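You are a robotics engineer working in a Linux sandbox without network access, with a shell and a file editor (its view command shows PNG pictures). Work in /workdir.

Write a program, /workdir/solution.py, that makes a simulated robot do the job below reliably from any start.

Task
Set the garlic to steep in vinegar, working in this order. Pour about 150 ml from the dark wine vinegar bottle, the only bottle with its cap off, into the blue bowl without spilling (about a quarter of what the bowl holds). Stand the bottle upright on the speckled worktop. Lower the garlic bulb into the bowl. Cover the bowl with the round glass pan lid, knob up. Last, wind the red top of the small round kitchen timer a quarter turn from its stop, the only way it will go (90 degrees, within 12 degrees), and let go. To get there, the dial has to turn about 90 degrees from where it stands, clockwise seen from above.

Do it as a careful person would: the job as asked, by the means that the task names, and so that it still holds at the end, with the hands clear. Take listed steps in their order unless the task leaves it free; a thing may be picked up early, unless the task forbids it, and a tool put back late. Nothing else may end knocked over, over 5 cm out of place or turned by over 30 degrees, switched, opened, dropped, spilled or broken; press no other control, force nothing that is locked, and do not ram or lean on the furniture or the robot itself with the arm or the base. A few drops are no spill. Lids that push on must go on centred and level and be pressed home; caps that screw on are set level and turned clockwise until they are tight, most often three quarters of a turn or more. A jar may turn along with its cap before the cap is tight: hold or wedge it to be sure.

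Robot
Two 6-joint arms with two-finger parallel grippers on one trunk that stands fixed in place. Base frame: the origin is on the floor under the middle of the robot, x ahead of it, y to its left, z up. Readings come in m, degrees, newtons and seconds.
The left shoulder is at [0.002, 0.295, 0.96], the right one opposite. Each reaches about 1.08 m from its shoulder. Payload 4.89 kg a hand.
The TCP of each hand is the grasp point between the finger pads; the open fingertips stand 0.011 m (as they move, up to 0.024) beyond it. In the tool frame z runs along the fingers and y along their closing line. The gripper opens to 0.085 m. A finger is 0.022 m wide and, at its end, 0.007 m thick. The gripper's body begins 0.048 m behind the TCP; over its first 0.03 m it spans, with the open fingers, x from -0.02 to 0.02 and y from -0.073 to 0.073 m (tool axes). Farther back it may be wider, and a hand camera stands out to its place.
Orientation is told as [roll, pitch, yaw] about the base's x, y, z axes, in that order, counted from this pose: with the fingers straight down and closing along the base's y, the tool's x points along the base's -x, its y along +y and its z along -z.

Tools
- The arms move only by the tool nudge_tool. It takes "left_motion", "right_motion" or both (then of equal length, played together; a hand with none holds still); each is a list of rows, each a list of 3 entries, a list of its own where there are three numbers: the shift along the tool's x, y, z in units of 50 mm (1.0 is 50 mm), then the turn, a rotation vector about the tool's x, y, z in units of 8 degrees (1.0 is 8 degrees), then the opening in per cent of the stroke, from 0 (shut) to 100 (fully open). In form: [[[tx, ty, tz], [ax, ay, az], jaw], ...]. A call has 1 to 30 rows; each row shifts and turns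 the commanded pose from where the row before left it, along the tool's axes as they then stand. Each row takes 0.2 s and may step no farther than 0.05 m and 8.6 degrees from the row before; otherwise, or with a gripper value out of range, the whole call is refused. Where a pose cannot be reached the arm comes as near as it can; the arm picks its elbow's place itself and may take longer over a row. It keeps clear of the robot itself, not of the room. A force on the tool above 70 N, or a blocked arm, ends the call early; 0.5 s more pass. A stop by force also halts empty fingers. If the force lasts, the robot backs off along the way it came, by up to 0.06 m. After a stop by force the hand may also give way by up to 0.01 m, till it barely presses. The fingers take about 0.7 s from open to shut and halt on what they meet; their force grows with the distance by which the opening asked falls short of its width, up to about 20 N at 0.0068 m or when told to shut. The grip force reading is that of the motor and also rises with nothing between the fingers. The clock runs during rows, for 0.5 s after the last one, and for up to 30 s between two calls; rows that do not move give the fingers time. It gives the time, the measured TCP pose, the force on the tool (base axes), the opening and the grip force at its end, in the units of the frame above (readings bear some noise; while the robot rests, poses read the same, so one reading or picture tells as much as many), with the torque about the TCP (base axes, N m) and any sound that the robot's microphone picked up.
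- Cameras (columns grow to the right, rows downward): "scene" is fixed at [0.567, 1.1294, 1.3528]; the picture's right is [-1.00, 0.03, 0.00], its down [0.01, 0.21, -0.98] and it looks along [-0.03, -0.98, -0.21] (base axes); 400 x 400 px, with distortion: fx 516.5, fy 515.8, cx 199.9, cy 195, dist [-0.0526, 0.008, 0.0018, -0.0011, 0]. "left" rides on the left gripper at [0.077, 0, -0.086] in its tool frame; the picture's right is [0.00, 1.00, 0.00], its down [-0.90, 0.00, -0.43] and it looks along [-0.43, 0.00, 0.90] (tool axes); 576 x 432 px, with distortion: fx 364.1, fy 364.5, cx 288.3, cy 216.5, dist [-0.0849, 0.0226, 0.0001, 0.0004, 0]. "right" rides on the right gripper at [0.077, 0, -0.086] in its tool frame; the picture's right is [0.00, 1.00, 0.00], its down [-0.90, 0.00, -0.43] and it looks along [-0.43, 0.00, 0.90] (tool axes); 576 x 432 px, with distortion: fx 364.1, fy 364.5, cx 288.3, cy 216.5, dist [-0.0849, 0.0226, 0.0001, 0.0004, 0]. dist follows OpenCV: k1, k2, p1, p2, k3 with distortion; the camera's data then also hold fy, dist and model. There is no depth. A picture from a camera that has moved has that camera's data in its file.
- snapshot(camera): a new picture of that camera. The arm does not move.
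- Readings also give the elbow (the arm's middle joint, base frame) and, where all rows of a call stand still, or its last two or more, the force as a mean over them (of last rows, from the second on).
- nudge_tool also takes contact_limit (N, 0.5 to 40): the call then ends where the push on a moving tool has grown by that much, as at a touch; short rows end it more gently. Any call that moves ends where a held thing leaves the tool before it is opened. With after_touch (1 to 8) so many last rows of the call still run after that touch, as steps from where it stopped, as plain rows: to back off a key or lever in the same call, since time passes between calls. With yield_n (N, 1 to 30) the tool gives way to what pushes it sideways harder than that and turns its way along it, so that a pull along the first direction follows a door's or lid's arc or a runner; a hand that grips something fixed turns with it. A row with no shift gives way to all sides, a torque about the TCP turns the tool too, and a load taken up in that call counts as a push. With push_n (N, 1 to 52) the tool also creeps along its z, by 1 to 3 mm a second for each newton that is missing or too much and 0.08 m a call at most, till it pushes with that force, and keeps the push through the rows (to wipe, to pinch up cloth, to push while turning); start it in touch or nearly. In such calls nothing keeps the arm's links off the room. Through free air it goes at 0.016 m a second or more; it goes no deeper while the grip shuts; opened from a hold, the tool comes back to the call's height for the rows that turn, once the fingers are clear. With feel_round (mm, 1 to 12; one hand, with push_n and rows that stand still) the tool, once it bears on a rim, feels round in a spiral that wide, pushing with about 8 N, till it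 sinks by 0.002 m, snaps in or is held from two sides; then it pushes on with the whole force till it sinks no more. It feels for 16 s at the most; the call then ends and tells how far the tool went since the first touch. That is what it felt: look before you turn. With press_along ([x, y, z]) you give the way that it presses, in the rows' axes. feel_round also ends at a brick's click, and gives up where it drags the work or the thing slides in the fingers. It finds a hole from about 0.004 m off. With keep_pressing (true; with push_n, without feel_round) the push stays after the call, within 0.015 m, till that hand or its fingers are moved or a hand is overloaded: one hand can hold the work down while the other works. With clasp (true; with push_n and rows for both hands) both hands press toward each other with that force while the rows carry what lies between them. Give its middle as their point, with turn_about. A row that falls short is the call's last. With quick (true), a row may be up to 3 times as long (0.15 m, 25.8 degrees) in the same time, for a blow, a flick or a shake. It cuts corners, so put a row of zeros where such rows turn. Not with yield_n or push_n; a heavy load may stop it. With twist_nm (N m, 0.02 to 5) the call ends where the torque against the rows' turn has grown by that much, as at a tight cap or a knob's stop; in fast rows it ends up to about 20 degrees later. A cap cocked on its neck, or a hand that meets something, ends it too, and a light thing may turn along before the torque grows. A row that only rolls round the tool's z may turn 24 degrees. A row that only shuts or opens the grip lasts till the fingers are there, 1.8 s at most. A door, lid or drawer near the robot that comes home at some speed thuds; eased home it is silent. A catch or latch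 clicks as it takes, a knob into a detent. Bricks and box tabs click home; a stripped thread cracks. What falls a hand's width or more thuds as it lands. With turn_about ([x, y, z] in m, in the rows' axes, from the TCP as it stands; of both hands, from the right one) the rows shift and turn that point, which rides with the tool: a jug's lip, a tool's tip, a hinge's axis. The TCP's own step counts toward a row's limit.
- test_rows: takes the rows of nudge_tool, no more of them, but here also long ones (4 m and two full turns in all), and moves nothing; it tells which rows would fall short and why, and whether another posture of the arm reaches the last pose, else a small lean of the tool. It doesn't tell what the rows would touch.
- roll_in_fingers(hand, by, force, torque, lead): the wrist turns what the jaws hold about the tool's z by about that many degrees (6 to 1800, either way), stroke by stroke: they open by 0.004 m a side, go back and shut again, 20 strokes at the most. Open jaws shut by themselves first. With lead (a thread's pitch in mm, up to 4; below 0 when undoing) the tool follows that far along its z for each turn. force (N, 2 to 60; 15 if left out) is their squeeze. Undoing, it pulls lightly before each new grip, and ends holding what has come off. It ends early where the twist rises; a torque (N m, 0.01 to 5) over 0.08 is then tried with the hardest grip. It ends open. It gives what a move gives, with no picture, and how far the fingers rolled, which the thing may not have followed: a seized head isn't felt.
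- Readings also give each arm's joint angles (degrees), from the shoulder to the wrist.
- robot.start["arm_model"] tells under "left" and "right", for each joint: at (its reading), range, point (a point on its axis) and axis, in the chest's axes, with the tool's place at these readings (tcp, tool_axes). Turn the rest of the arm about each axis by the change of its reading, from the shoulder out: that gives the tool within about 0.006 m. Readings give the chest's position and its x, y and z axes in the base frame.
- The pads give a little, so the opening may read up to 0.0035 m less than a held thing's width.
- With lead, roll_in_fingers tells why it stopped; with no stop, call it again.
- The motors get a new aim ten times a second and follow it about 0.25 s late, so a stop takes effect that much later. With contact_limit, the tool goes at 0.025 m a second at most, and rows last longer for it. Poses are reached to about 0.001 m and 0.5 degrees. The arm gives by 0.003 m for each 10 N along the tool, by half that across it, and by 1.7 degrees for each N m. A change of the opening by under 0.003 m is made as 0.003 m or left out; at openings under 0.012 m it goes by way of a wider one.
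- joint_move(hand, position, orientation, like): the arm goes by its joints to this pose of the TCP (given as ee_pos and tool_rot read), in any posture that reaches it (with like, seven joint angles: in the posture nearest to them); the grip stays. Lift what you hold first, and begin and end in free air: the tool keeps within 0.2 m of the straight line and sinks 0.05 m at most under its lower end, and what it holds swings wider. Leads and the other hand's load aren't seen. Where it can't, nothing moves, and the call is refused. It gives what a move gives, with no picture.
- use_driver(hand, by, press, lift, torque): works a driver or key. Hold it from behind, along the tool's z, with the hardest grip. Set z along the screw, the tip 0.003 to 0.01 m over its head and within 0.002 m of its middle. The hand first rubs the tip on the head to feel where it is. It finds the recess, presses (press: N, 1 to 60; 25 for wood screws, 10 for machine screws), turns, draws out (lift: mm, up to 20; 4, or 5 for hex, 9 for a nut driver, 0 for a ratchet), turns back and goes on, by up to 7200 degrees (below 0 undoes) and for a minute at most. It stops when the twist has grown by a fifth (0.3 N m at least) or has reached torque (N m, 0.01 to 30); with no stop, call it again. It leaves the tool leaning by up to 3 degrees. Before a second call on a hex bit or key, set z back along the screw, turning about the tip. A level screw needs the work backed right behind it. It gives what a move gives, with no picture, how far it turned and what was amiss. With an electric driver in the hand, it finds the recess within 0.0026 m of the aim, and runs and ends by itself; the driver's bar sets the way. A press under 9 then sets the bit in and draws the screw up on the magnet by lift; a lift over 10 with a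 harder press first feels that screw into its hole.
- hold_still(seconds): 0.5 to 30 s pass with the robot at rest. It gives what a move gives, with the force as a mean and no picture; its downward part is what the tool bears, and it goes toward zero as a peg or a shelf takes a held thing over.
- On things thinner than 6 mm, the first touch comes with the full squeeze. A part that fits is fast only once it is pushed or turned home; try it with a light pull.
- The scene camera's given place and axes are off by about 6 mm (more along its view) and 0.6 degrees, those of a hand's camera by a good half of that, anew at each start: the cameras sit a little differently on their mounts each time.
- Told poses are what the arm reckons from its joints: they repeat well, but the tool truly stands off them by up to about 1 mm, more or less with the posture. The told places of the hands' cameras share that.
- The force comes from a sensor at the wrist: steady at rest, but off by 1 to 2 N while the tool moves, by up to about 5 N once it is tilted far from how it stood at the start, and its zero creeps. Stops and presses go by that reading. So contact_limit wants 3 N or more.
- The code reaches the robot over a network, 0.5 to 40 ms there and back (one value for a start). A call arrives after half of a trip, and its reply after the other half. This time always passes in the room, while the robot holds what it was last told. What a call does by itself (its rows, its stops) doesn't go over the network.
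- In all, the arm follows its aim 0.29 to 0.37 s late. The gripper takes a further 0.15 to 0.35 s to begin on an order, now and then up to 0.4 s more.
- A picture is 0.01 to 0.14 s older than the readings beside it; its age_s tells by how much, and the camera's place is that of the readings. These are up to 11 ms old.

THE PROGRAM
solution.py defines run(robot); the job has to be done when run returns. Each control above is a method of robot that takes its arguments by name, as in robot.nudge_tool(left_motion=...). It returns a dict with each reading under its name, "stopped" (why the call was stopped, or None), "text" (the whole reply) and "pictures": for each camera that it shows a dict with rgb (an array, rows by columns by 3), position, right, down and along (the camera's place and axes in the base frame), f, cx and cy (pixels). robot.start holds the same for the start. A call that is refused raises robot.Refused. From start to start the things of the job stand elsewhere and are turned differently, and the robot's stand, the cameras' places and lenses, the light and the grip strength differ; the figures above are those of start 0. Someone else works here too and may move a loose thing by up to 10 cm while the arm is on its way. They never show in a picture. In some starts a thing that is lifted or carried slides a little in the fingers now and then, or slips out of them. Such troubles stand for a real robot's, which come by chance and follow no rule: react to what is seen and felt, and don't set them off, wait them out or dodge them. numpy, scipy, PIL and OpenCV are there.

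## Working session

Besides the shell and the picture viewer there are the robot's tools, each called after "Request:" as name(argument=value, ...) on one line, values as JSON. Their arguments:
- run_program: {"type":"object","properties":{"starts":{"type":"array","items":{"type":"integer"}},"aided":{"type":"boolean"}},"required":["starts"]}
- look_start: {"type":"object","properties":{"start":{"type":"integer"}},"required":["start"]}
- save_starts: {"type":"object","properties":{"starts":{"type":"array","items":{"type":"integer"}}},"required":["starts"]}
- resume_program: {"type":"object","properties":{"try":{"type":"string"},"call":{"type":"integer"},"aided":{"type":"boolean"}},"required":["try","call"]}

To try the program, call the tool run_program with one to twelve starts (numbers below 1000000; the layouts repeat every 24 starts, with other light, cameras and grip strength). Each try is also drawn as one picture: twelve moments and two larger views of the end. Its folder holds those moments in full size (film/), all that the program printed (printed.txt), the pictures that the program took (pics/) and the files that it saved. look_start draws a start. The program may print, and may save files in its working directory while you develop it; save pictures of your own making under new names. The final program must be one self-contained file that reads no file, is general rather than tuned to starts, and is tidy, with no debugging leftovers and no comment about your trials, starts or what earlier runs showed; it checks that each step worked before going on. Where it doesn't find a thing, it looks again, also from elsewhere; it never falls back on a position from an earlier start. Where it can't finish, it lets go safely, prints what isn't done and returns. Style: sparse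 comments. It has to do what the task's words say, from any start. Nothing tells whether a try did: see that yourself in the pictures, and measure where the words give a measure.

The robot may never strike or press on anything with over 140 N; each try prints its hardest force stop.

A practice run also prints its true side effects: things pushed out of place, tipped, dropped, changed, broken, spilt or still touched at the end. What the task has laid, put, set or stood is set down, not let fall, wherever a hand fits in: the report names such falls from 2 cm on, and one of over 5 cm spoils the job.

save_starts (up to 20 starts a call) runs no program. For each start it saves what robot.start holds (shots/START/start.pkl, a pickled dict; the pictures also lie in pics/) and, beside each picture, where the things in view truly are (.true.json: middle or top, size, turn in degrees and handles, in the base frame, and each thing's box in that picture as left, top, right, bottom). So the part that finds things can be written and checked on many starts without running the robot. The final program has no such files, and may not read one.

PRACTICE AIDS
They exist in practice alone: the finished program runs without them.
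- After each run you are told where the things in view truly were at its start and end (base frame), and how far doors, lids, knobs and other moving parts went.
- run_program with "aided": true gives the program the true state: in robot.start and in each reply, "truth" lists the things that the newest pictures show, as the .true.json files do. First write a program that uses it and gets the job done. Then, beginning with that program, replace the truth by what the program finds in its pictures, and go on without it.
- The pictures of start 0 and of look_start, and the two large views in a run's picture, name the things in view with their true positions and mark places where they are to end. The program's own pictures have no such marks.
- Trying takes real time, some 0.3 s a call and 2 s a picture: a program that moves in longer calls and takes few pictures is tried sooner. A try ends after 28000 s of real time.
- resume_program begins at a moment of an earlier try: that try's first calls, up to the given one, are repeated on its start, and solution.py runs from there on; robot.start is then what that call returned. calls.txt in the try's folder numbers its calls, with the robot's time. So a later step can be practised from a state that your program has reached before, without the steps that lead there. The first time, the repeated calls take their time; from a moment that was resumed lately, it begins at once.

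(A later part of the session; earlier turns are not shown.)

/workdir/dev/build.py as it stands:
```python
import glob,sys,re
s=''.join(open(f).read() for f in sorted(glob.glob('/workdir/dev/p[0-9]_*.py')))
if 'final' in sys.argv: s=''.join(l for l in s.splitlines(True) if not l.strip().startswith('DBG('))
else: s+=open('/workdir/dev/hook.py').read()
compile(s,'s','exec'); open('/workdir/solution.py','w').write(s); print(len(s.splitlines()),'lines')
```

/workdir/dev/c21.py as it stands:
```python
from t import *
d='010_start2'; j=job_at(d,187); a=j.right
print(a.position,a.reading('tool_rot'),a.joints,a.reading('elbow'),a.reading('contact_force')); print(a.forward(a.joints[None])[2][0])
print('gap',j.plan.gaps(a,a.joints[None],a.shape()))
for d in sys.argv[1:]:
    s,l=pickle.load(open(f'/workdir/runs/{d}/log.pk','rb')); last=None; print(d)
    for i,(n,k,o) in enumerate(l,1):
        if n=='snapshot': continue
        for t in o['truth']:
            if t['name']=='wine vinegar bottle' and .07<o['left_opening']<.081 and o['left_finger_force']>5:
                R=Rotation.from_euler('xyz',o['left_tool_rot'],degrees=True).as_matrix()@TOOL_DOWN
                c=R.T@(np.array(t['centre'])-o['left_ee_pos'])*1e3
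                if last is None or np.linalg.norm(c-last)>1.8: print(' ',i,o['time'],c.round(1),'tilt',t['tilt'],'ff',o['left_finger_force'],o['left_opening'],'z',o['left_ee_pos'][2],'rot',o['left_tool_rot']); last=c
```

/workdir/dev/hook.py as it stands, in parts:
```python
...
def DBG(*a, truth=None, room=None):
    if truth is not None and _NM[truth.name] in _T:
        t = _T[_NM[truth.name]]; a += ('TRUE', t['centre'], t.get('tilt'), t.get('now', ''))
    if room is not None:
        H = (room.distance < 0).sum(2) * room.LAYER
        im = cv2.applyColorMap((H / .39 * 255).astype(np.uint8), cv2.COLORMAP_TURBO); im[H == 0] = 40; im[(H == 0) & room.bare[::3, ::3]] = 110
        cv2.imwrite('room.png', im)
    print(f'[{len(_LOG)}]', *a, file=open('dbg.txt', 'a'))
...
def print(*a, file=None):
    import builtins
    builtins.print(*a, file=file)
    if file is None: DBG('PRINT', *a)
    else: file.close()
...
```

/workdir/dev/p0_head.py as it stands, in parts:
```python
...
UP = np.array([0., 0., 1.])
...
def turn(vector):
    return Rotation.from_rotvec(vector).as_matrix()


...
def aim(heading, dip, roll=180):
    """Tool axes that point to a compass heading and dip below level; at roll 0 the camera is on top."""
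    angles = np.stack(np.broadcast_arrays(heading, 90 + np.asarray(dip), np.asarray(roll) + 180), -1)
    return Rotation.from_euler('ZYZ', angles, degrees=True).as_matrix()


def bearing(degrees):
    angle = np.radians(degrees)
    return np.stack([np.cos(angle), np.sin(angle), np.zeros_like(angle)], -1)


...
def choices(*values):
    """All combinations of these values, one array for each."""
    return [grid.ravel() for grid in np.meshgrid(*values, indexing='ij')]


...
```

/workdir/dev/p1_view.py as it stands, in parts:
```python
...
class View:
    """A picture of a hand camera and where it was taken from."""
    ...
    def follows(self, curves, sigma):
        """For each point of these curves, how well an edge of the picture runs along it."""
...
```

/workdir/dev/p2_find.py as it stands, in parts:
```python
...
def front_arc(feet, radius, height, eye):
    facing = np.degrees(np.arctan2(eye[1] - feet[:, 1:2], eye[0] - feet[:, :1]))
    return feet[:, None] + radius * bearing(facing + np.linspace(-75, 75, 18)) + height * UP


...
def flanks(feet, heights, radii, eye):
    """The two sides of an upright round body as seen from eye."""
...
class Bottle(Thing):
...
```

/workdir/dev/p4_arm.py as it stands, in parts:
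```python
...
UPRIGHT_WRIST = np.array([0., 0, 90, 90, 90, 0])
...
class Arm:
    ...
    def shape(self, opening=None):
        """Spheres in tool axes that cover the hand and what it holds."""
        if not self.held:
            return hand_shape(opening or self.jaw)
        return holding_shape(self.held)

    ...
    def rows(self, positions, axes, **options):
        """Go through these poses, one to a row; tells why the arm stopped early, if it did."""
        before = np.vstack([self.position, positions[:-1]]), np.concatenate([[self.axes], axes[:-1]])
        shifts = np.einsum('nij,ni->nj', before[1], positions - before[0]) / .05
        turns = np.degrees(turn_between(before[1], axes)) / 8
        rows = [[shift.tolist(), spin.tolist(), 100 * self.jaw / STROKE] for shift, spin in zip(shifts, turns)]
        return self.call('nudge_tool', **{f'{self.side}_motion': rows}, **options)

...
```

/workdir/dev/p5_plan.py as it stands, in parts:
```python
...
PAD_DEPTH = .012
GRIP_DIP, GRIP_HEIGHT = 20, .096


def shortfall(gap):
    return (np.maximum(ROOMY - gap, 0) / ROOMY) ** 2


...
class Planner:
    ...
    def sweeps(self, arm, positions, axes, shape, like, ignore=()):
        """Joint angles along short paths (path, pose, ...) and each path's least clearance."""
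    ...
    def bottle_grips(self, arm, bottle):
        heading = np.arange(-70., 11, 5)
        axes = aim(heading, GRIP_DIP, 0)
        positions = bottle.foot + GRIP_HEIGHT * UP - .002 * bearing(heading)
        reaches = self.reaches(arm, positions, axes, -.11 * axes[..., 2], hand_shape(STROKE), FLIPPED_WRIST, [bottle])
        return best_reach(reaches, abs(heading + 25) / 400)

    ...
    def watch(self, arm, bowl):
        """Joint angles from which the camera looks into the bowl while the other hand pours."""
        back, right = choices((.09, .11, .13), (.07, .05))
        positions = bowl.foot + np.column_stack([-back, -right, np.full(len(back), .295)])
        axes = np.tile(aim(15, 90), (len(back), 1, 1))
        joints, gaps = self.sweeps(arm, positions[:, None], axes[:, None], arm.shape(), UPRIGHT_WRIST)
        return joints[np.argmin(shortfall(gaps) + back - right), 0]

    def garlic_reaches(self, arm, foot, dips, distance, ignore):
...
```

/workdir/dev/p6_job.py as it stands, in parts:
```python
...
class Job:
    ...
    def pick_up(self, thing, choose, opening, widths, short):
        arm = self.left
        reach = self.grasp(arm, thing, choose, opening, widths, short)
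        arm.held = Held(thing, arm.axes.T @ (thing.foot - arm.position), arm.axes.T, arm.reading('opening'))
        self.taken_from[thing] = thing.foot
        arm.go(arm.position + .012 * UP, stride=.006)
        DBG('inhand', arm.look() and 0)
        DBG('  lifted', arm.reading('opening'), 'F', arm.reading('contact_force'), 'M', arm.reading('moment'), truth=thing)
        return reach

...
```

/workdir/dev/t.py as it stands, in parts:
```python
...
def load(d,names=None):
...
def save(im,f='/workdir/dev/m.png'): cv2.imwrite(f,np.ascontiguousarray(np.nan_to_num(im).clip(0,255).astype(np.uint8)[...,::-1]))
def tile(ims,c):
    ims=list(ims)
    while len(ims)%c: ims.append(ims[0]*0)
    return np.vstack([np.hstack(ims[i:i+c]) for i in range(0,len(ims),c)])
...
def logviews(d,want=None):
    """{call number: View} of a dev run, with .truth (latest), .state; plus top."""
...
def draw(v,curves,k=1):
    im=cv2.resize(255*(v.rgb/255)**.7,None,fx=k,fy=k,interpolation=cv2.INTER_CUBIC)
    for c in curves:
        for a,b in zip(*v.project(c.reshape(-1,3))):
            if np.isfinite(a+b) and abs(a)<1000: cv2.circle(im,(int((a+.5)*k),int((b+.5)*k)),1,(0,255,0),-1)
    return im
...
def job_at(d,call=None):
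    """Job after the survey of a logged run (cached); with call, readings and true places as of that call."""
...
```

View /workdir/dev/m.png

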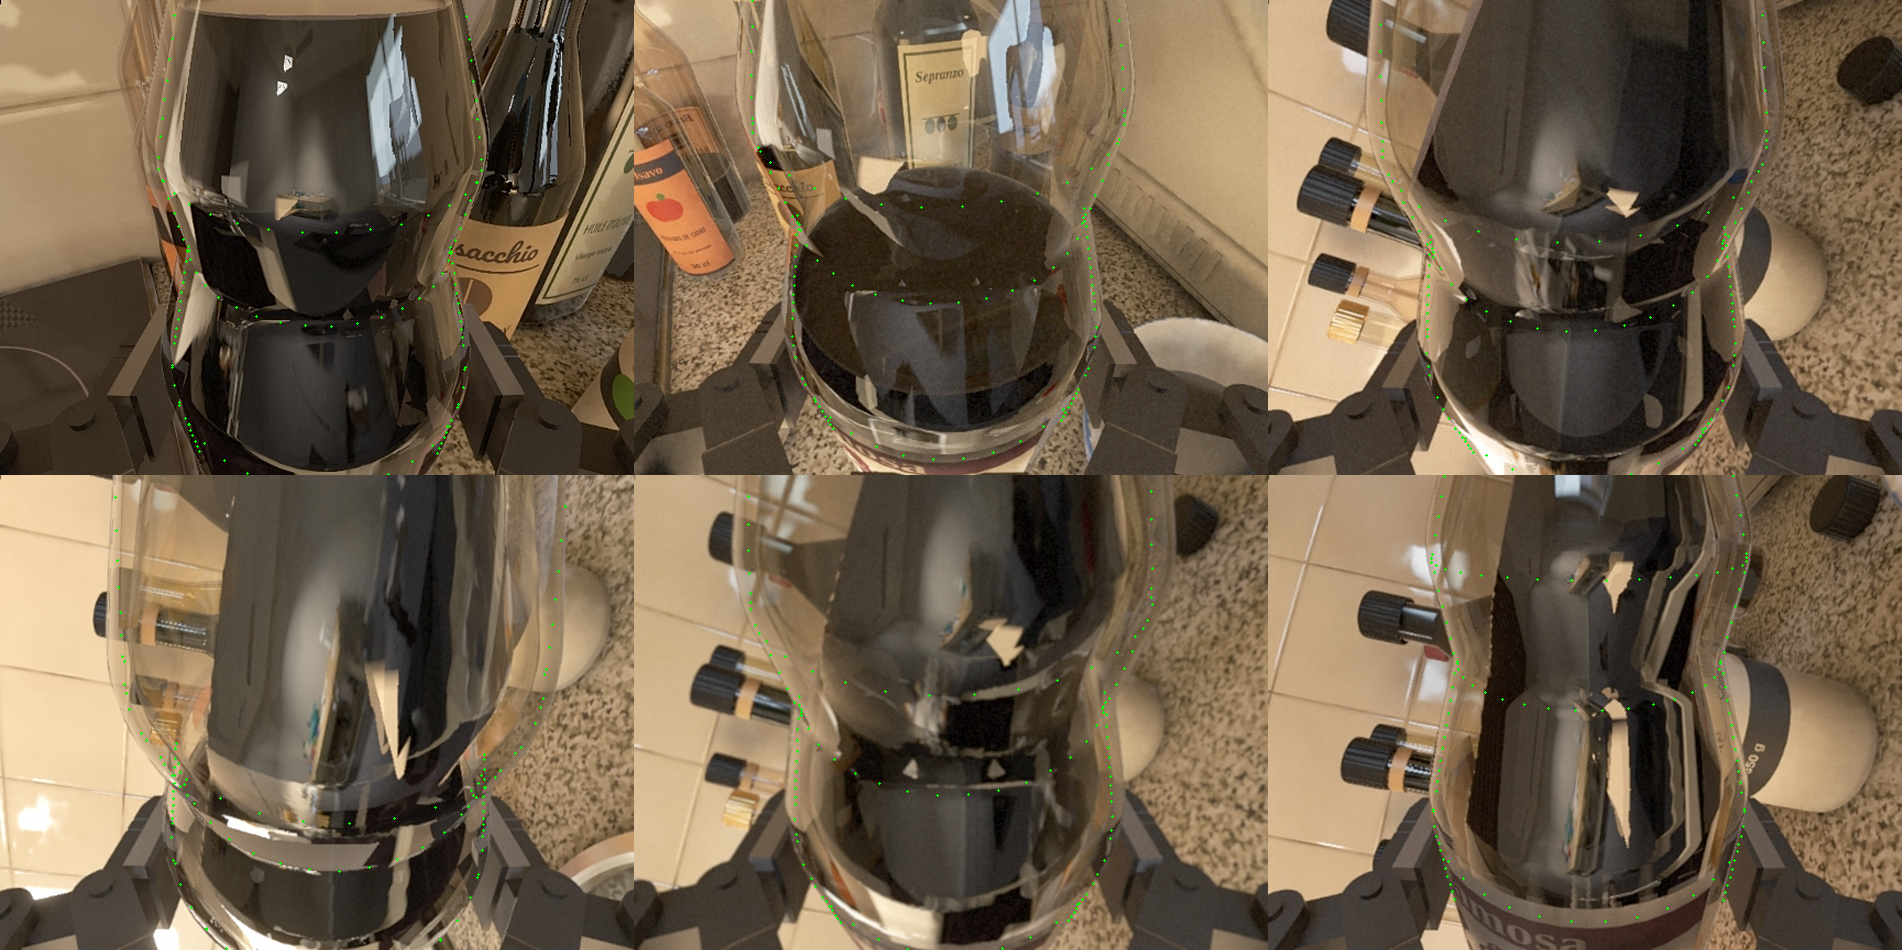

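```bash
cd /workdir/dev; cat > c26.py <<'E'
from t import *
D=[]
for a,k,vd,f,A,R,p in pickle.load(open('inhand.pk','rb')):
    v=View.__new__(View); v.__dict__=vd; D.append((a,k,v,f,A,R,p))
H=np.arange(.10,.215,.002)
KH=np.array([.10,.113,.125,.137,.146,.152,.16,.17,.18,.19,.2,.215])
def sm(r): return ndimage.gaussian_filter1d(r,.8,mode='nearest')
def score(KR,sig,sub=D):
    Rr=sm(np.interp(H,KH,KR)); s=[]
    for a,k,v,foot,A,_,_ in sub:
        eye=A.T@(v.position-foot)
        c=np.concatenate([foot+c@A.T for c in flanks(np.zeros((1,3)),H,Rr,eye)])
        s.append(np.nan_to_num(v.follows(c,sig)).mean())
    return np.mean(s)
if __name__=='__main__':
  for off in (0.001,-.0025):
    KR=np.interp(KH,Bottle.heights,Bottle.radii)+off*np.r_[0,0,np.ones(10)]
    for sig,step in ((2.,.0008),(1.2,.0004)):
        for it in range(3):
            for i in range(len(KH)):
                c=[KR+np.eye(len(KH))[i]*step*j for j in (-1,0,1)]
                KR=c[np.argmax([score(x,sig,D[::2]) for x in c])]
        print(sig,KR,score(KR,sig))
E
time python3 c26.py
```

```text
2.0 [0.039  0.039  0.0387 0.0325 0.0297 0.0287 0.0285 0.03   0.0276 0.0228 0.0188 0.0132] 0.2126666374049963
1.2 [0.0394 0.039  0.0391 0.0329 0.0293 0.0283 0.0285 0.03   0.0272 0.0228 0.0192 0.0144] 0.20447007147936513
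2.0 [0.039  0.039  0.032  0.0274 0.0254 0.0267 0.0266 0.0273 0.0249 0.0209 0.0161 0.0097] 0.21134993324613038
1.2 [0.0394 0.039  0.0316 0.0274 0.0258 0.0272 0.0266 0.0273 0.0249 0.0209 0.0161 0.0105] 0.18311663395647132
real	0m25.821s
user	0m25.344s
sys	0m0.308s
```

```bash
cd /workdir/dev; cat > c27.py <<'E'
from c26 import *
OUT=np.array([0.0392,0.039,0.0387,0.0329,0.0293,0.0283,0.0285,0.03,0.0272,0.0228,0.0192,0.0144])
INN=OUT-.0025
def fit(v,R,p,hfoot,hax,sig,parts):
    tilt,slide=choices(np.arange(-24,25,1.),np.arange(-.006,.0301,.001))
    A=R@turn(np.outer(np.radians(tilt),[0,1,0]))@hax
    up=hax[:,2]; g=-(hfoot@up); piv=p+R@(hfoot+g*up)
    foot=piv-A[...,2]*(g+slide)[:,None]
    eye=np.einsum('nij,ni->nj',A,v.position-foot); z=np.zeros_like(eye)
    out={}
    for name,KR in (('o',OUT),('i',INN)):
        cs=flanks(z,H,sm(np.interp(H,KH,KR)),eye)
        out[name]=np.nan_to_num(np.hstack([v.follows(foot[:,None]+c@A.swapaxes(1,2),sig) for c in cs])).mean(1)
    for h in (.118,.151,.171):
        r=np.interp(h,KH,OUT)
        facing=np.degrees(np.arctan2(eye[:,1:2],eye[:,:1]))
        c=r*bearing(facing+np.linspace(-50,50,18))+h*UP
        out[h]=np.nan_to_num(v.follows(foot[:,None]+c@A.swapaxes(1,2),sig)).mean(1)
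    return tilt,slide,out
res=[]
for a,k,v,foot,A,R,p in D:
    hax=R.T@A; hf=R.T@(foot-p)
    res.append((a,k,[fit(v,R,p,hf,hax,s,0) for s in (1.,1.6)]))
pickle.dump(res,open('fit.pk','wb'))
E
time python3 c27.py; cat > c28.py <<'E'
import pickle,numpy as np
res=pickle.load(open('fit.pk','rb'))
for si in (0,1):
  for w in ({'o':1},{'i':1},{'o':1,'i':1},{'o':1,'i':1,.151:.15,.171:.15},{'o':1,'i':1,.118:.15,.151:.15,.171:.15},{'o':1,'i':.5,.151:.3}):
    E=[]
    for a,k,f in res:
        t,s,o=f[si]; sc=sum(o[n]*x for n,x in w.items()); b=sc.argmax()
        far=abs(t-t[b])>4.5
        E.append((t[b],s[b]*1e3,sc[b],sc[far].max()/sc[b]))
    E=np.array(E); print(si,w,'tilt rms',E[:,0].std().round(1),'mean',E[:,0].mean().round(1),'max',abs(E[:,0]).max(),'n>3',(abs(E[:,0])>3).sum(),'slide',E[:,1].mean().round(1),E[:,1].std().round(1),abs(E[:,1]).max().round(),'score',E[:,2].min().round(2),E[:,2].mean().round(2),'rival',E[:,3].mean().round(2),E[:,3].max().round(2))
E
python3 c28.py
```

```text
0 {'o': 1} tilt rms 7.9 mean -6.5 max 23.0 n>3 34 slide 6.3 8.8 30.0 score 0.19 0.29 rival 0.88 1.0
0 {'i': 1} tilt rms 7.8 mean -0.3 max 22.0 n>3 38 slide 11.7 12.1 30.0 score 0.22 0.31 rival 0.84 1.0
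0 {'o': 1, 'i': 1} tilt rms 7.1 mean -2.0 max 24.0 n>3 31 slide 7.4 10.0 30.0 score 0.36 0.5 rival 0.89 1.0
0 {'o': 1, 'i': 1, 0.151: 0.15, 0.171: 0.15} tilt rms 6.5 mean -2.1 max 24.0 n>3 26 slide 5.9 9.4 30.0 score 0.41 0.55 rival 0.88 1.0
0 {'o': 1, 'i': 1, 0.118: 0.15, 0.151: 0.15, 0.171: 0.15} tilt rms 5.8 mean -2.4 max 23.0 n>3 25 slide 4.6 8.3 30.0 score 0.44 0.57 rival 0.89 0.99
0 {'o': 1, 'i': 0.5, 0.151: 0.3} tilt rms 9.6 mean -5.6 max 24.0 n>3 42 slide 8.1 10.1 30.0 score 0.38 0.49 rival 0.9 1.0
1 {'o': 1} tilt rms 8.1 mean -6.7 max 23.0 n>3 39 slide 6.4 8.4 30.0 score 0.24 0.34 rival 0.89 1.0
1 {'i': 1} tilt rms 7.7 mean -0.5 max 24.0 n>3 34 slide 12.4 12.4 30.0 score 0.28 0.37 rival 0.84 1.0
1 {'o': 1, 'i': 1} tilt rms 7.7 mean -2.0 max 24.0 n>3 31 slide 9.7 10.5 30.0 score 0.4 0.58 rival 0.9 1.0
1 {'o': 1, 'i': 1, 0.151: 0.15, 0.171: 0.15} tilt rms 7.7 mean -3.0 max 24.0 n>3 30 slide 7.8 10.9 30.0 score 0.47 0.64 rival 0.9 1.0
1 {'o': 1, 'i': 1, 0.118: 0.15, 0.151: 0.15, 0.171: 0.15} tilt rms 6.4 mean -4.0 max 24.0 n>3 29 slide 6.0 9.6 30.0 score 0.49 0.67 rival 0.9 1.0
1 {'o': 1, 'i': 0.5, 0.151: 0.3} tilt rms 9.3 mean -5.4 max 24.0 n>3 43 slide 8.6 9.8 30.0 score 0.45 0.57 rival 0.91 1.0
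real	0m16.293s
user	0m14.391s
sys	0m1.186s
```

```bash
cd /workdir/dev; cat > c24.py <<'E'
from t import *
ims=[]
for d in sys.argv[1:]:
    V,top=logviews('/workdir/runs/'+d)
    ks=[k for k,v in V.items() if v.hand=='right' and .07<v.state['left_opening']<.081 and v.state['left_finger_force']>5]
    print(d,ks,[(V[k].state['left_ee_pos'],V[k].state['right_ee_pos']) for k in ks[:2]])
    for k in [ks[0],ks[1],ks[-4],ks[-1]]:
        ims.append(cv2.resize(draw(V[k],[]),None,fx=.8,fy=.8))
save(tile(ims,4))
E
python3 c24.py 010_start12 011_start14 011_start19 | cut -c1-500
```

```text
010_start12 [43, 47, 49, 51, 53, 55, 57, 59, 61, 63, 65, 67, 69, 71, 73, 75, 77, 79, 81, 83, 85, 87, 89, 91, 93, 95, 97, 99, 101, 103, 105, 107, 109, 112] [([0.6203, -0.0069, 1.1193], [0.4699, -0.2109, 1.2402]), ([0.6239, 0.0027, 1.0835], [0.47, -0.2109, 1.2402])]
011_start14 [44, 49, 51, 53, 55, 57, 59, 61, 63, 66, 68, 70, 72, 74, 76, 78, 80, 82, 84, 86, 88, 90, 92, 94, 96, 98, 100, 102, 104, 106, 109, 111, 114] [([0.6199, -0.0571, 1.1188], [0.4703, -0.2611, 1.2403]), ([0.624, -0.0492, 1.0837], [0.4703, -0.2611, 1.2402])]
011_start19 [44, 49, 52, 54, 56, 58, 60, 62, 64, 67, 69, 71, 73, 75, 77, 79, 81, 83, 85, 87, 89, 92, 94, 96, 98, 100, 102, 104, 107, 109, 111, 113, 116, 118, 121] [([0.6425, -0.0691, 1.1196], [0.4697, -0.2603, 1.2397]), ([0.6474, -0.0611, 1.0843], [0.4697, -0.2603, 1.2397])]
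```

View /workdir/dev/m.png

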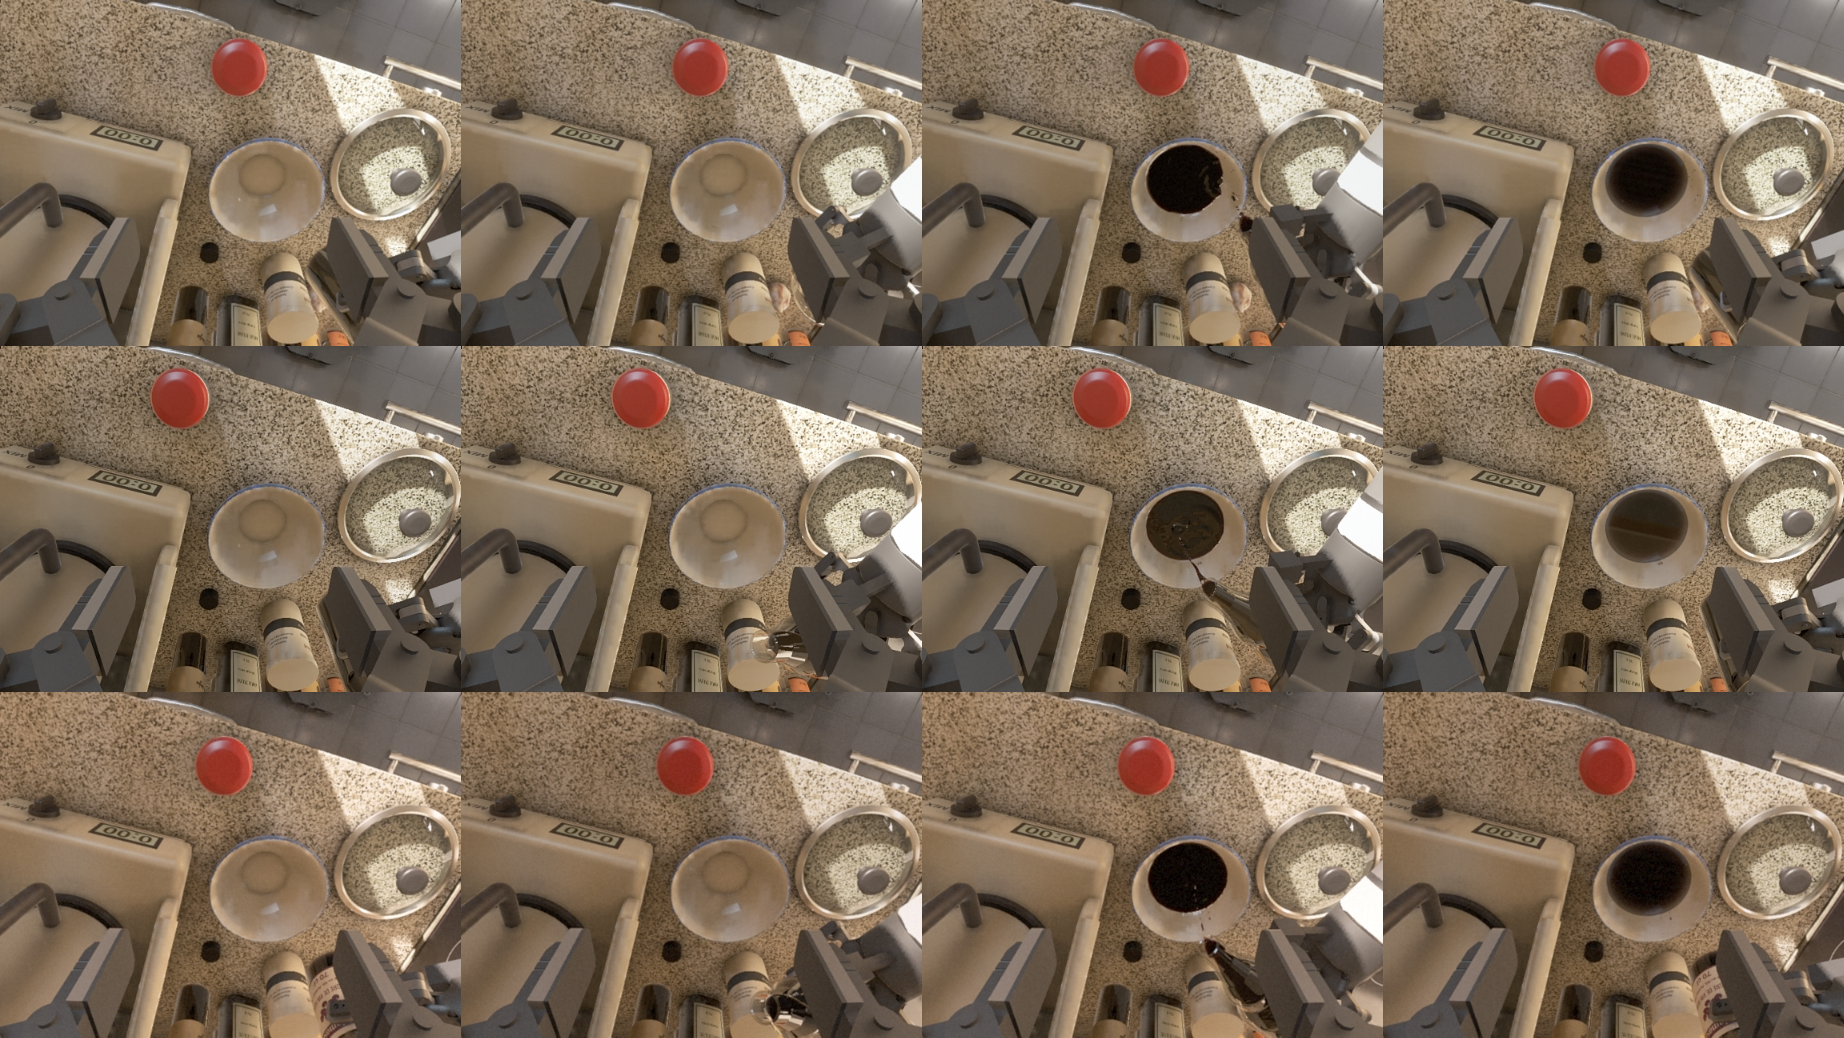

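```bash
cd /workdir/dev; cat > c29.py <<'E'
from t import *
ims=[]
P=[]
for s in range(40):
    st=pickle.load(open(f'/workdir/shots/{s}/start.pkl','rb')); p=st['pictures']['scene']; P.append(np.r_[p['position'],p['along'],p['f']])
    if s in (0,3,7,12,14,19): ims.append(cv2.resize(p['rgb'],None,fx=1.5,fy=1.5,interpolation=cv2.INTER_CUBIC))
P=np.array(P); print(P.min(0),P.max(0))
save(tile(ims,3))
E
python3 c29.py
```

```text
[ -0.1336   0.5876   1.3252  -0.4023  -0.9783  -0.4234 354.4   ] [  0.859    1.6686   1.7264   0.6439  -0.7056  -0.1852 516.5   ]
```

View /workdir/dev/m.png

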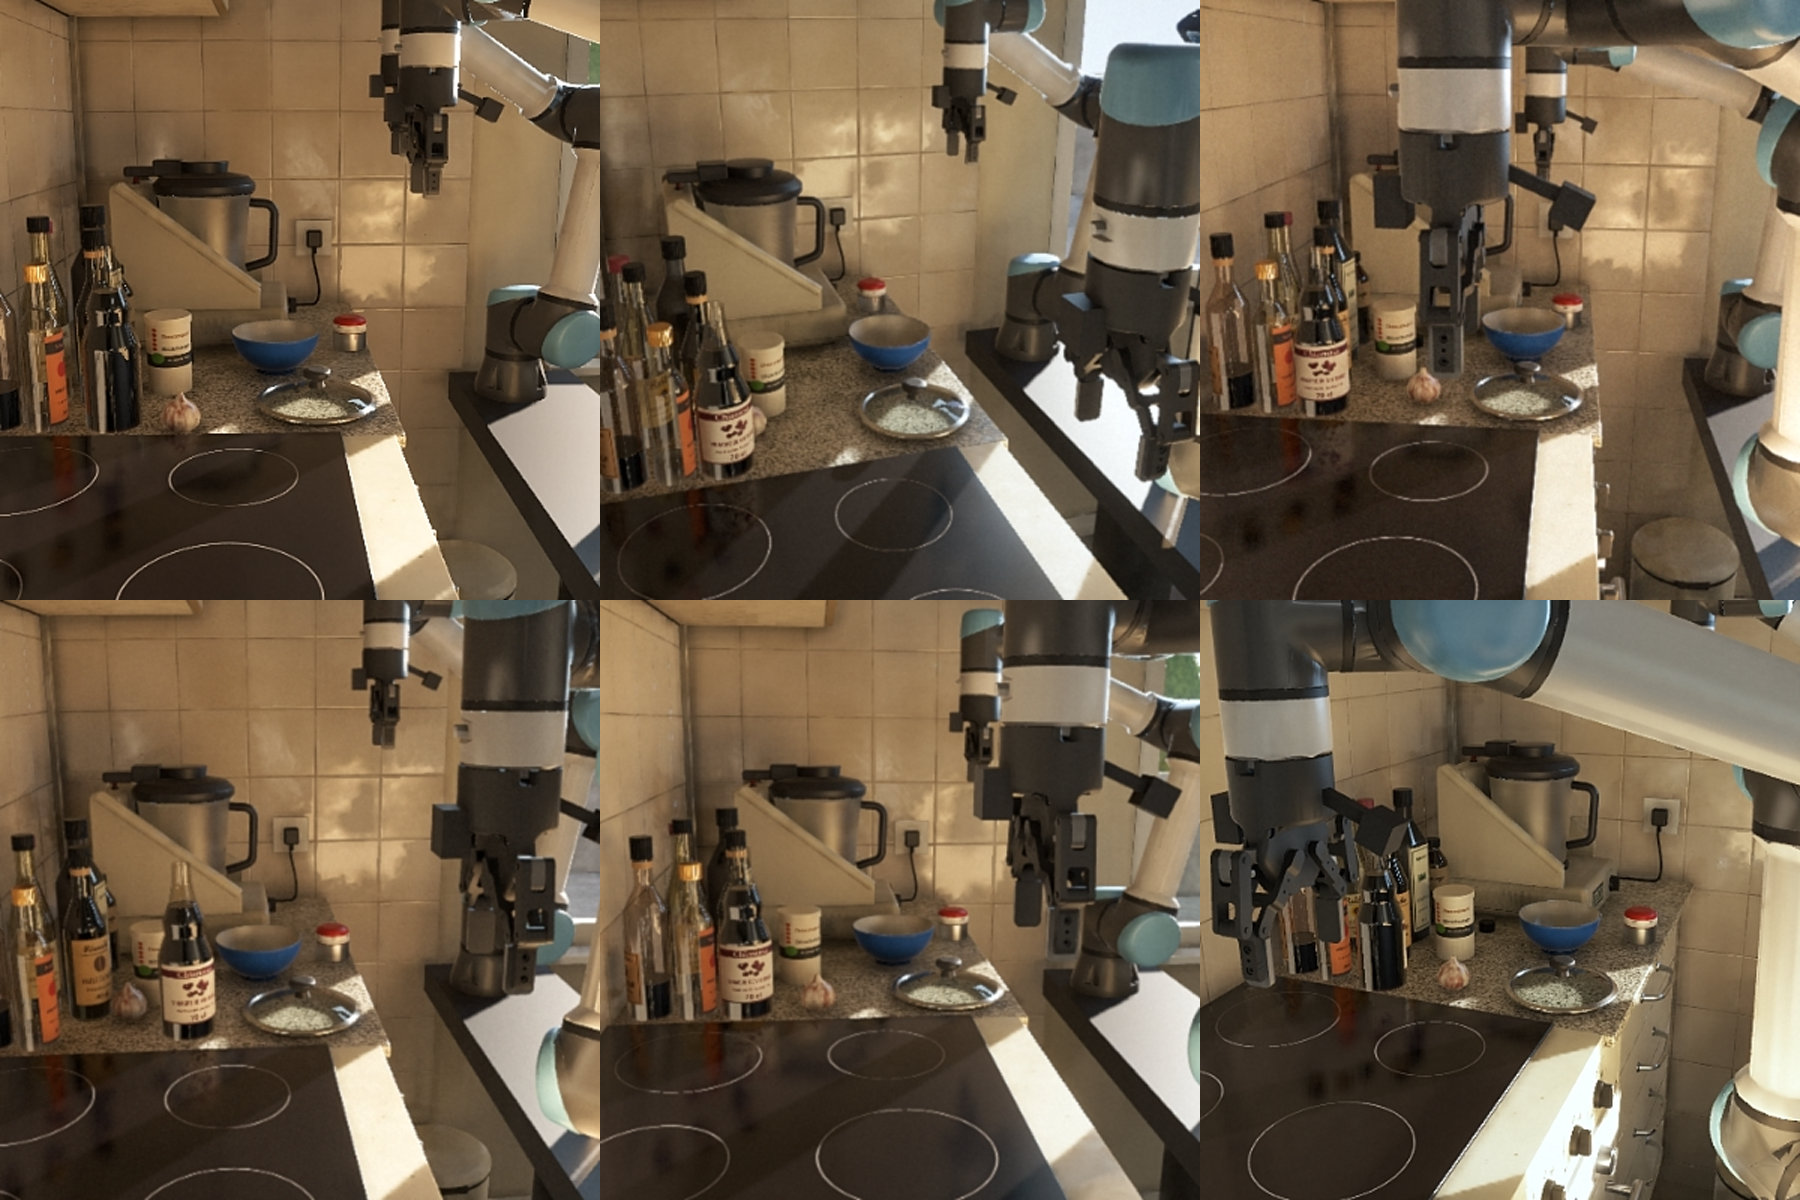

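```bash
cd /workdir/dev; python3 c21.py 010_start12 | tail -n +7; sed -n 1,60p ../runs/010_start12/dbg.txt | cut -c1-220 | grep -v "tilt [0-9]" | head -32; python3 - <<'E'
import pickle
s,l=pickle.load(open('/workdir/runs/010_start12/log.pk','rb'))
for i in range(37,47):
    n,k,o=l[i]
    if n!='snapshot': print(i+1,n,len(k.get('left_motion',[])),o['time'],o['left_ee_pos'],o['left_tool_rot'],o['left_contact_force'],o['left_moment'],o['left_opening'],o['left_finger_force'],[ (t['centre'],t['tilt']) for t in o['truth'] if t['name']=='wine vinegar bottle'], o['text'][:0])
E
python3 c21.py 009_start5 009_start6 009_start13 009_start15 009_start16 009_start21 010_start2 010_start6 010_start8 010_start9 010_start11 010_start13 010_start18| tail -n +7 | cut -c1-150
```

```text
 [ 0.4402 -0.511   1.2443]]
gap [-0.0119]
010_start12
  39 90.7 [29.2  0.1 -8.3] tilt 0 ff 22.6 0.076 z 1.0407 rot [-1.0, 70.2, 153.9]
  41 96.3 [ 19.6   0.2 -12.2] tilt 12 ff 23.3 0.076 z 1.1194 rot [-0.9, 70.2, 153.9]
  42 97.7 [ 18.   -0.1 -13.9] tilt 15 ff 23.1 0.076 z 1.1193 rot [-0.9, 70.1, 153.9]
[29] survey bottle 0.59 [0.6685 0.09   0.9447] TRUE [0.669, 0.09, 1.071] 0 
[29] survey bowl 0.79 [ 0.56   -0.1408  0.9447] TRUE [0.56, -0.14, 0.979] 0 
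[29] survey garlic 0.37 [0.7624 0.0242 0.9447] TRUE [0.762, 0.025, 0.973] 0 
[29] survey lid 0.84 [0.5    0.0396 0.9447] TRUE [0.5, 0.04, 0.974] 0 
[29] survey timer 0.89 [ 0.4227 -0.2161  0.9447] TRUE [0.423, -0.215, 0.993] None 0.0
[29] room 0.9447207670169805 {'left': array([-0.0024, -0.0028,  0.0057, -0.0025, -0.004 , -0.0011]), 'right': array([-0.0009,  0.0014, -0.0084,  0.0011,  0.0009,  0.0011])}
[29] route right 103 gap 0.0413 ends [0.0771 0.0513] len 0.21 zmax 1.29
[31] spot bowl 1 0.76 [ 0.5596 -0.1412  0.9447] moved 0.6 home 0.76 TRUE [0.56, -0.14, 0.979] 0 
[31] route left 103 gap 0.0612 ends [0.0944 0.0738] len 0.19 zmax 1.24
[33] spot bottle 1 0.7 [0.6681 0.0904 0.9447] moved 0.6 home 0.7 TRUE [0.669, 0.09, 1.071] 0 
[35] spot bottle 1 0.64 [0.6685 0.0908 0.9447] moved 0.8 home 0.64 TRUE [0.669, 0.09, 1.071] 0 
[37] spot bottle 1 0.67 [0.6681 0.0908 0.9447] moved 0.9 home 0.67 TRUE [0.669, 0.09, 1.071] 0 
[37] grasp bottle gap 0.0685 q [ 13.  16.  97.   2. -79.  -4.] TRUE [0.669, 0.09, 1.071] 0 
[39]   opening 0.076 F [ 1.9 -1.9  0.1] off [ 0.5126  0.2548 -0.0208]
[40]   lifted 0.076 F [  2.   -2.4 -11.3] M [0.14 0.03 0.17] TRUE [0.669, 0.09, 1.083] 0 
[40] pour plan -25.0 -0.01 0.0 gap 0.0185 [[  27.   16.   85.   -9.  -92.    0.]
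 [  34.   20.   97.   23. -118.  -79.]]
[40] route left 103 gap 0.0048 ends [0.0048 0.0356] len 0.23 zmax 1.145
[41] route right 103 gap 0.0513 ends [0.0513 0.0514] len 0.0 zmax 1.24
[43] spot bowl 1 0.78 [ 0.5592 -0.1408  0.9447] moved 0.6 home 0.78 TRUE [0.56, -0.14, 0.979] 0 
[45] weigh None None [  2.1  -1.5 -10.2]
[114] weigh None None [ 2.4 -1.8 -9.7]
[114] poured 155.74694272521515 F [ 2.4 -1.8 -9.7]
[114] route right 103 gap 0.0413 ends [0.0511 0.0767] len 0.21 zmax 1.29
[115] stand 94 [ 0.64   -0.012   0.9447] cost 2.25 best before reach 2.18
[115] route left 103 gap 0.0254 ends [0.0358 0.0254] len 0.04 zmax 1.119
[117] set down bottle True above 0.0137 F [ 2.7 -2.6 -7. ]
[120] spot bottle 1 0.83 [ 0.6586 -0.0238  0.9447] moved 22.3 home 0.28 TRUE [0.659, -0.025, 1.071] 0 
38 nudge_tool 13 88.7 [0.6674, 0.0913, 1.0405] [0.0, 70.3, 154.9] [1.5, -1.7, -0.1] [0.09, 0.05, 0.13] 0.0852 0.1 [([0.669, 0.09, 1.071], 0)] 
39 nudge_tool 1 90.7 [0.6672, 0.0911, 1.0407] [-1.0, 70.2, 153.9] [1.9, -1.9, 0.1] [0.1, 0.06, 0.01] 0.076 22.6 [([0.669, 0.09, 1.071], 0)] 
40 nudge_tool 6 92.6 [0.6671, 0.0915, 1.0523] [-0.9, 70.1, 153.9] [2.0, -2.4, -11.3] [0.14, 0.03, 0.17] 0.076 22.7 [([0.669, 0.09, 1.083], 0)] 
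41 nudge_tool 13 96.3 [0.6205, -0.0068, 1.1194] [-0.9, 70.2, 153.9] [2.1, -2.1, -10.4] [0.16, 0.16, 0.16] 0.076 23.3 [([0.616, -0.005, 1.142], 12)] 
42 nudge_tool 0 97.7 [0.6203, -0.0069, 1.1193] [-0.9, 70.1, 153.9] [2.0, -1.9, -10.5] [0.16, 0.15, 0.14] 0.076 23.1 [([0.614, -0.004, 1.141], 15)] 
44 hold_still 0 99.4 [0.6203, -0.0069, 1.1193] [-0.9, 70.1, 153.9] [1.9, -1.6, -10.3] [0.15, 0.17, 0.11] 0.076 22.9 [([0.614, -0.004, 1.141], 15)] 
45 hold_still 0 103.9 [0.6203, -0.0069, 1.1193] [-0.9, 70.1, 153.9] [2.1, -1.5, -10.2] [0.15, 0.19, 0.09] 0.076 22.5 [([0.614, -0.004, 1.141], 15)] 
46 nudge_tool 21 108.8 [0.6239, 0.0027, 1.0835] [-79.0, 27.7, 87.6] [2.4, -1.7, -9.9] [-0.02, 0.22, 0.21] 0.076 22.7 [([0.61, -0.011, 1.094], 61)] 
 [ 0.4402 -0.511   1.2443]]
gap [-0.0119]
009_start5
  40 86.8 [28.1  2.2 -8.2] tilt 0 ff 19.7 0.0775 z 1.0418 rot [-0.7, 69.8, 154.2]
  47 104.4 [ 30.1   2.1 -10. ] tilt 60 ff 19.6 0.0775 z 1.084 rot [-78.9, 27.9, 87.9]
  99 128.7 [ 32.    1.5 -10. ] tilt 82 ff 20.0 0.0775 z 1.072 rot [-87.1, 7.2, 85.6]
  117 138.5 [ 29.2   1.9 -10.3] tilt 69 ff 18.5 0.0769 z 1.0737 rot [-82.3, 19.6, 86.7]
  118 143.8 [27.2  2.6 -9.5] tilt 0 ff 19.1 0.0769 z 1.1202 rot [0.0, 69.8, 154.8]
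  124 159.7 [21.6  2.7 -8.8] tilt 0 ff 17.1 0.0759 z 1.0477 rot [-0.1, 69.8, 154.7]
009_start6
  39 88.0 [29.5  0.8 -7.4] tilt 0 ff 39.4 0.0777 z 1.0407 rot [0.6, 70.0, 161.0]
009_start13
  39 87.7 [29.5  0.6 -7.6] tilt 0 ff 23.4 0.0776 z 1.0407 rot [0.5, 69.9, 165.4]
009_start15
  39 89.6 [29.1 -0.  -7.1] tilt 0 ff 31.4 0.0759 z 1.0412 rot [0.3, 70.4, 155.4]
  120 164.8 [22.5  0.1 -6. ] tilt 2 ff 30.4 0.0759 z 1.0798 rot [1.1, 70.5, 146.1]
009_start16
  39 87.9 [28.6  1.6 -6.3] tilt 0 ff 44.0 0.0762 z 1.042 rot [-0.3, 70.1, 159.8]
  46 106.7 [30.2  1.4 -7.9] tilt 60 ff 44.1 0.0762 z 1.0947 rot [-78.8, 28.0, 87.6]
  117 148.1 [28.4  1.2 -6.1] tilt 0 ff 43.5 0.0762 z 1.1302 rot [-0.3, 69.7, 154.8]
009_start21
  40 89.0 [28.7 -0.6 -5.9] tilt 0 ff 43.7 0.0776 z 1.042 rot [0.0, 69.8, 160.2]
010_start2
  39 89.0 [28.5  0.  -9.6] tilt 0 ff 30.1 0.0776 z 1.0409 rot [-0.5, 70.1, 164.5]
010_start6
  39 90.2 [29.3  0.7 -7.3] tilt 0 ff 39.4 0.0777 z 1.041 rot [-0.3, 69.5, 159.4]
010_start8
  39 90.1 [28.9  0.  -8.3] tilt 0 ff 33.2 0.0777 z 1.041 rot [0.2, 69.9, 155.2]
010_start9
  39 89.7 [28.4 -0.1 -9. ] tilt 0 ff 19.5 0.0775 z 1.0412 rot [-0.5, 70.2, 159.6]
010_start11
  39 90.7 [30.   0.4 -8.7] tilt 0 ff 31.7 0.0776 z 1.0398 rot [0.1, 70.2, 160.1]
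  50 111.5 [29.6 -1.5 -8.5] tilt 63 ff 31.5 0.0776 z 1.0697 rot [-80.1, 25.3, 82.2]
  113 149.5 [30.6  0.4 -8.5] tilt 0 ff 31.8 0.0776 z 1.1083 rot [0.8, 70.5, 150.5]
010_start13
  39 90.8 [29.9  0.3 -7.8] tilt 0 ff 23.5 0.0776 z 1.0402 rot [0.3, 69.7, 165.4]
  52 111.9 [27.2 -0.2 -7.4] tilt 64 ff 22.8 0.0771 z 1.0787 rot [-80.5, 23.8, 77.2]
  116 163.1 [23.8  0.8 -6.6] tilt 0 ff 21.5 0.0765 z 1.0804 rot [-0.5, 69.8, 164.5]
010_start18
  39 89.6 [29.7 -0.5 -8.3] tilt 0 ff 35.7 0.0766 z 1.0402 rot [-0.6, 70.0, 154.5]
```

```bash
cd /workdir/dev; python3 - <<'E'
import re
def sub(f,a,b):
    s=open(f).read(); assert s.count(a)==1,(f,a,s.count(a)); open(f,'w').write(s.replace(a,b))
sub('p5_plan.py','''        """Joint angles from which the camera looks into the bowl while the other hand pours."""
        back, right = choices((.09, .11, .13), (.07, .05))
        positions = bowl.foot + np.column_stack([-back, -right, np.full(len(back), .295)])
        axes = np.tile(aim(15, 90), (len(back), 1, 1))
        joints, gaps = self.sweeps(arm, positions[:, None], axes[:, None], arm.shape(), UPRIGHT_WRIST)
        return joints[np.argmin(shortfall(gaps) + back - right), 0]
''','''        """Joint angles from which the camera looks into the bowl and, past it, at the bottle that pours."""
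        heading, back, height = choices((40, 48, 56, 64), (.09, .11, .13), (.3, .32, .34))
        positions = bowl.foot - back[:, None] * bearing(heading) + np.outer(height, UP)
        joints, gaps = self.sweeps(arm, positions[:, None], aim(heading, 78)[:, None], arm.shape(), UPRIGHT_WRIST)
        best = np.argmin(shortfall(gaps - .01) + back + height + abs(heading - 56) / 300)
        DBG('watch', heading[best], back[best], height[best], gaps[best].round(4), joints[best, 0].round(0))
        return joints[best, 0]
''')
sub('p2_find.py','''    facing = np.degrees(np.arctan2(eye[1] - feet[:, 1:2], eye[0] - feet[:, :1]))
''','''    sight = eye - feet
    facing = np.degrees(np.arctan2(sight[:, 1:2], sight[:, :1]))
''')
sub('p5_plan.py','GRIP_DIP, GRIP_HEIGHT = 20, .096\n','BOTTLE_GRIP_DIP, BOTTLE_GRIP_HEIGHT = 20, .096\n')
sub('p5_plan.py','aim(heading, GRIP_DIP, 0)','aim(heading, BOTTLE_GRIP_DIP, 0)')
sub('p5_plan.py','bottle.foot + GRIP_HEIGHT * UP','bottle.foot + BOTTLE_GRIP_HEIGHT * UP')
s=open('hook.py').read(); s=re.sub(r"    global GRIP_DIP.*\n.*\n","",s); open('hook.py','w').write(s)
s=open('p6_job.py').read(); s=''.join(l for l in s.splitlines(True) if "DBG('inhand'" not in l); open('p6_job.py','w').write(s)
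E
cat > c30.py <<'E'
from t import *
for d in sys.argv[1:]:
    j=job_at(d); j.left.readings.update({}); q=j.plan.watch(j.right,j.bowl)
E
python3 c30.py 010_start2 010_start12 010_start6 011_start0 011_start4 011_start7 011_start19 011_start20 010_start9 010_start18; python3 build.py
```

```text
watch 56 0.09 0.3 0.0315 [  6.  -8.  86.  85.  81. -50.]
watch 40 0.09 0.3 0.0409 [  8.  -9.  87.  88.  84. -32.]
watch 40 0.09 0.3 0.0297 [  7.  -8.  86.  88.  84. -32.]
watch 48 0.09 0.3 0.0271 [  6.  -8.  86.  86.  82. -42.]
watch 40 0.09 0.3 0.0388 [  8.  -9.  87.  88.  84. -32.]
watch 56 0.09 0.3 0.0361 [  3. -13.  89.  84.  80. -52.]
watch 40 0.13 0.3 0.0338 [ -3. -17.  92.  84.  82. -43.]
watch 56 0.09 0.3 0.0489 [  6. -12.  88.  84.  81. -50.]
watch 48 0.09 0.3 0.0269 [  6.  -8.  86.  86.  82. -42.]
watch 56 0.09 0.3 0.0747 [  4. -18.  93.  82.  81. -52.]
1340 lines
```

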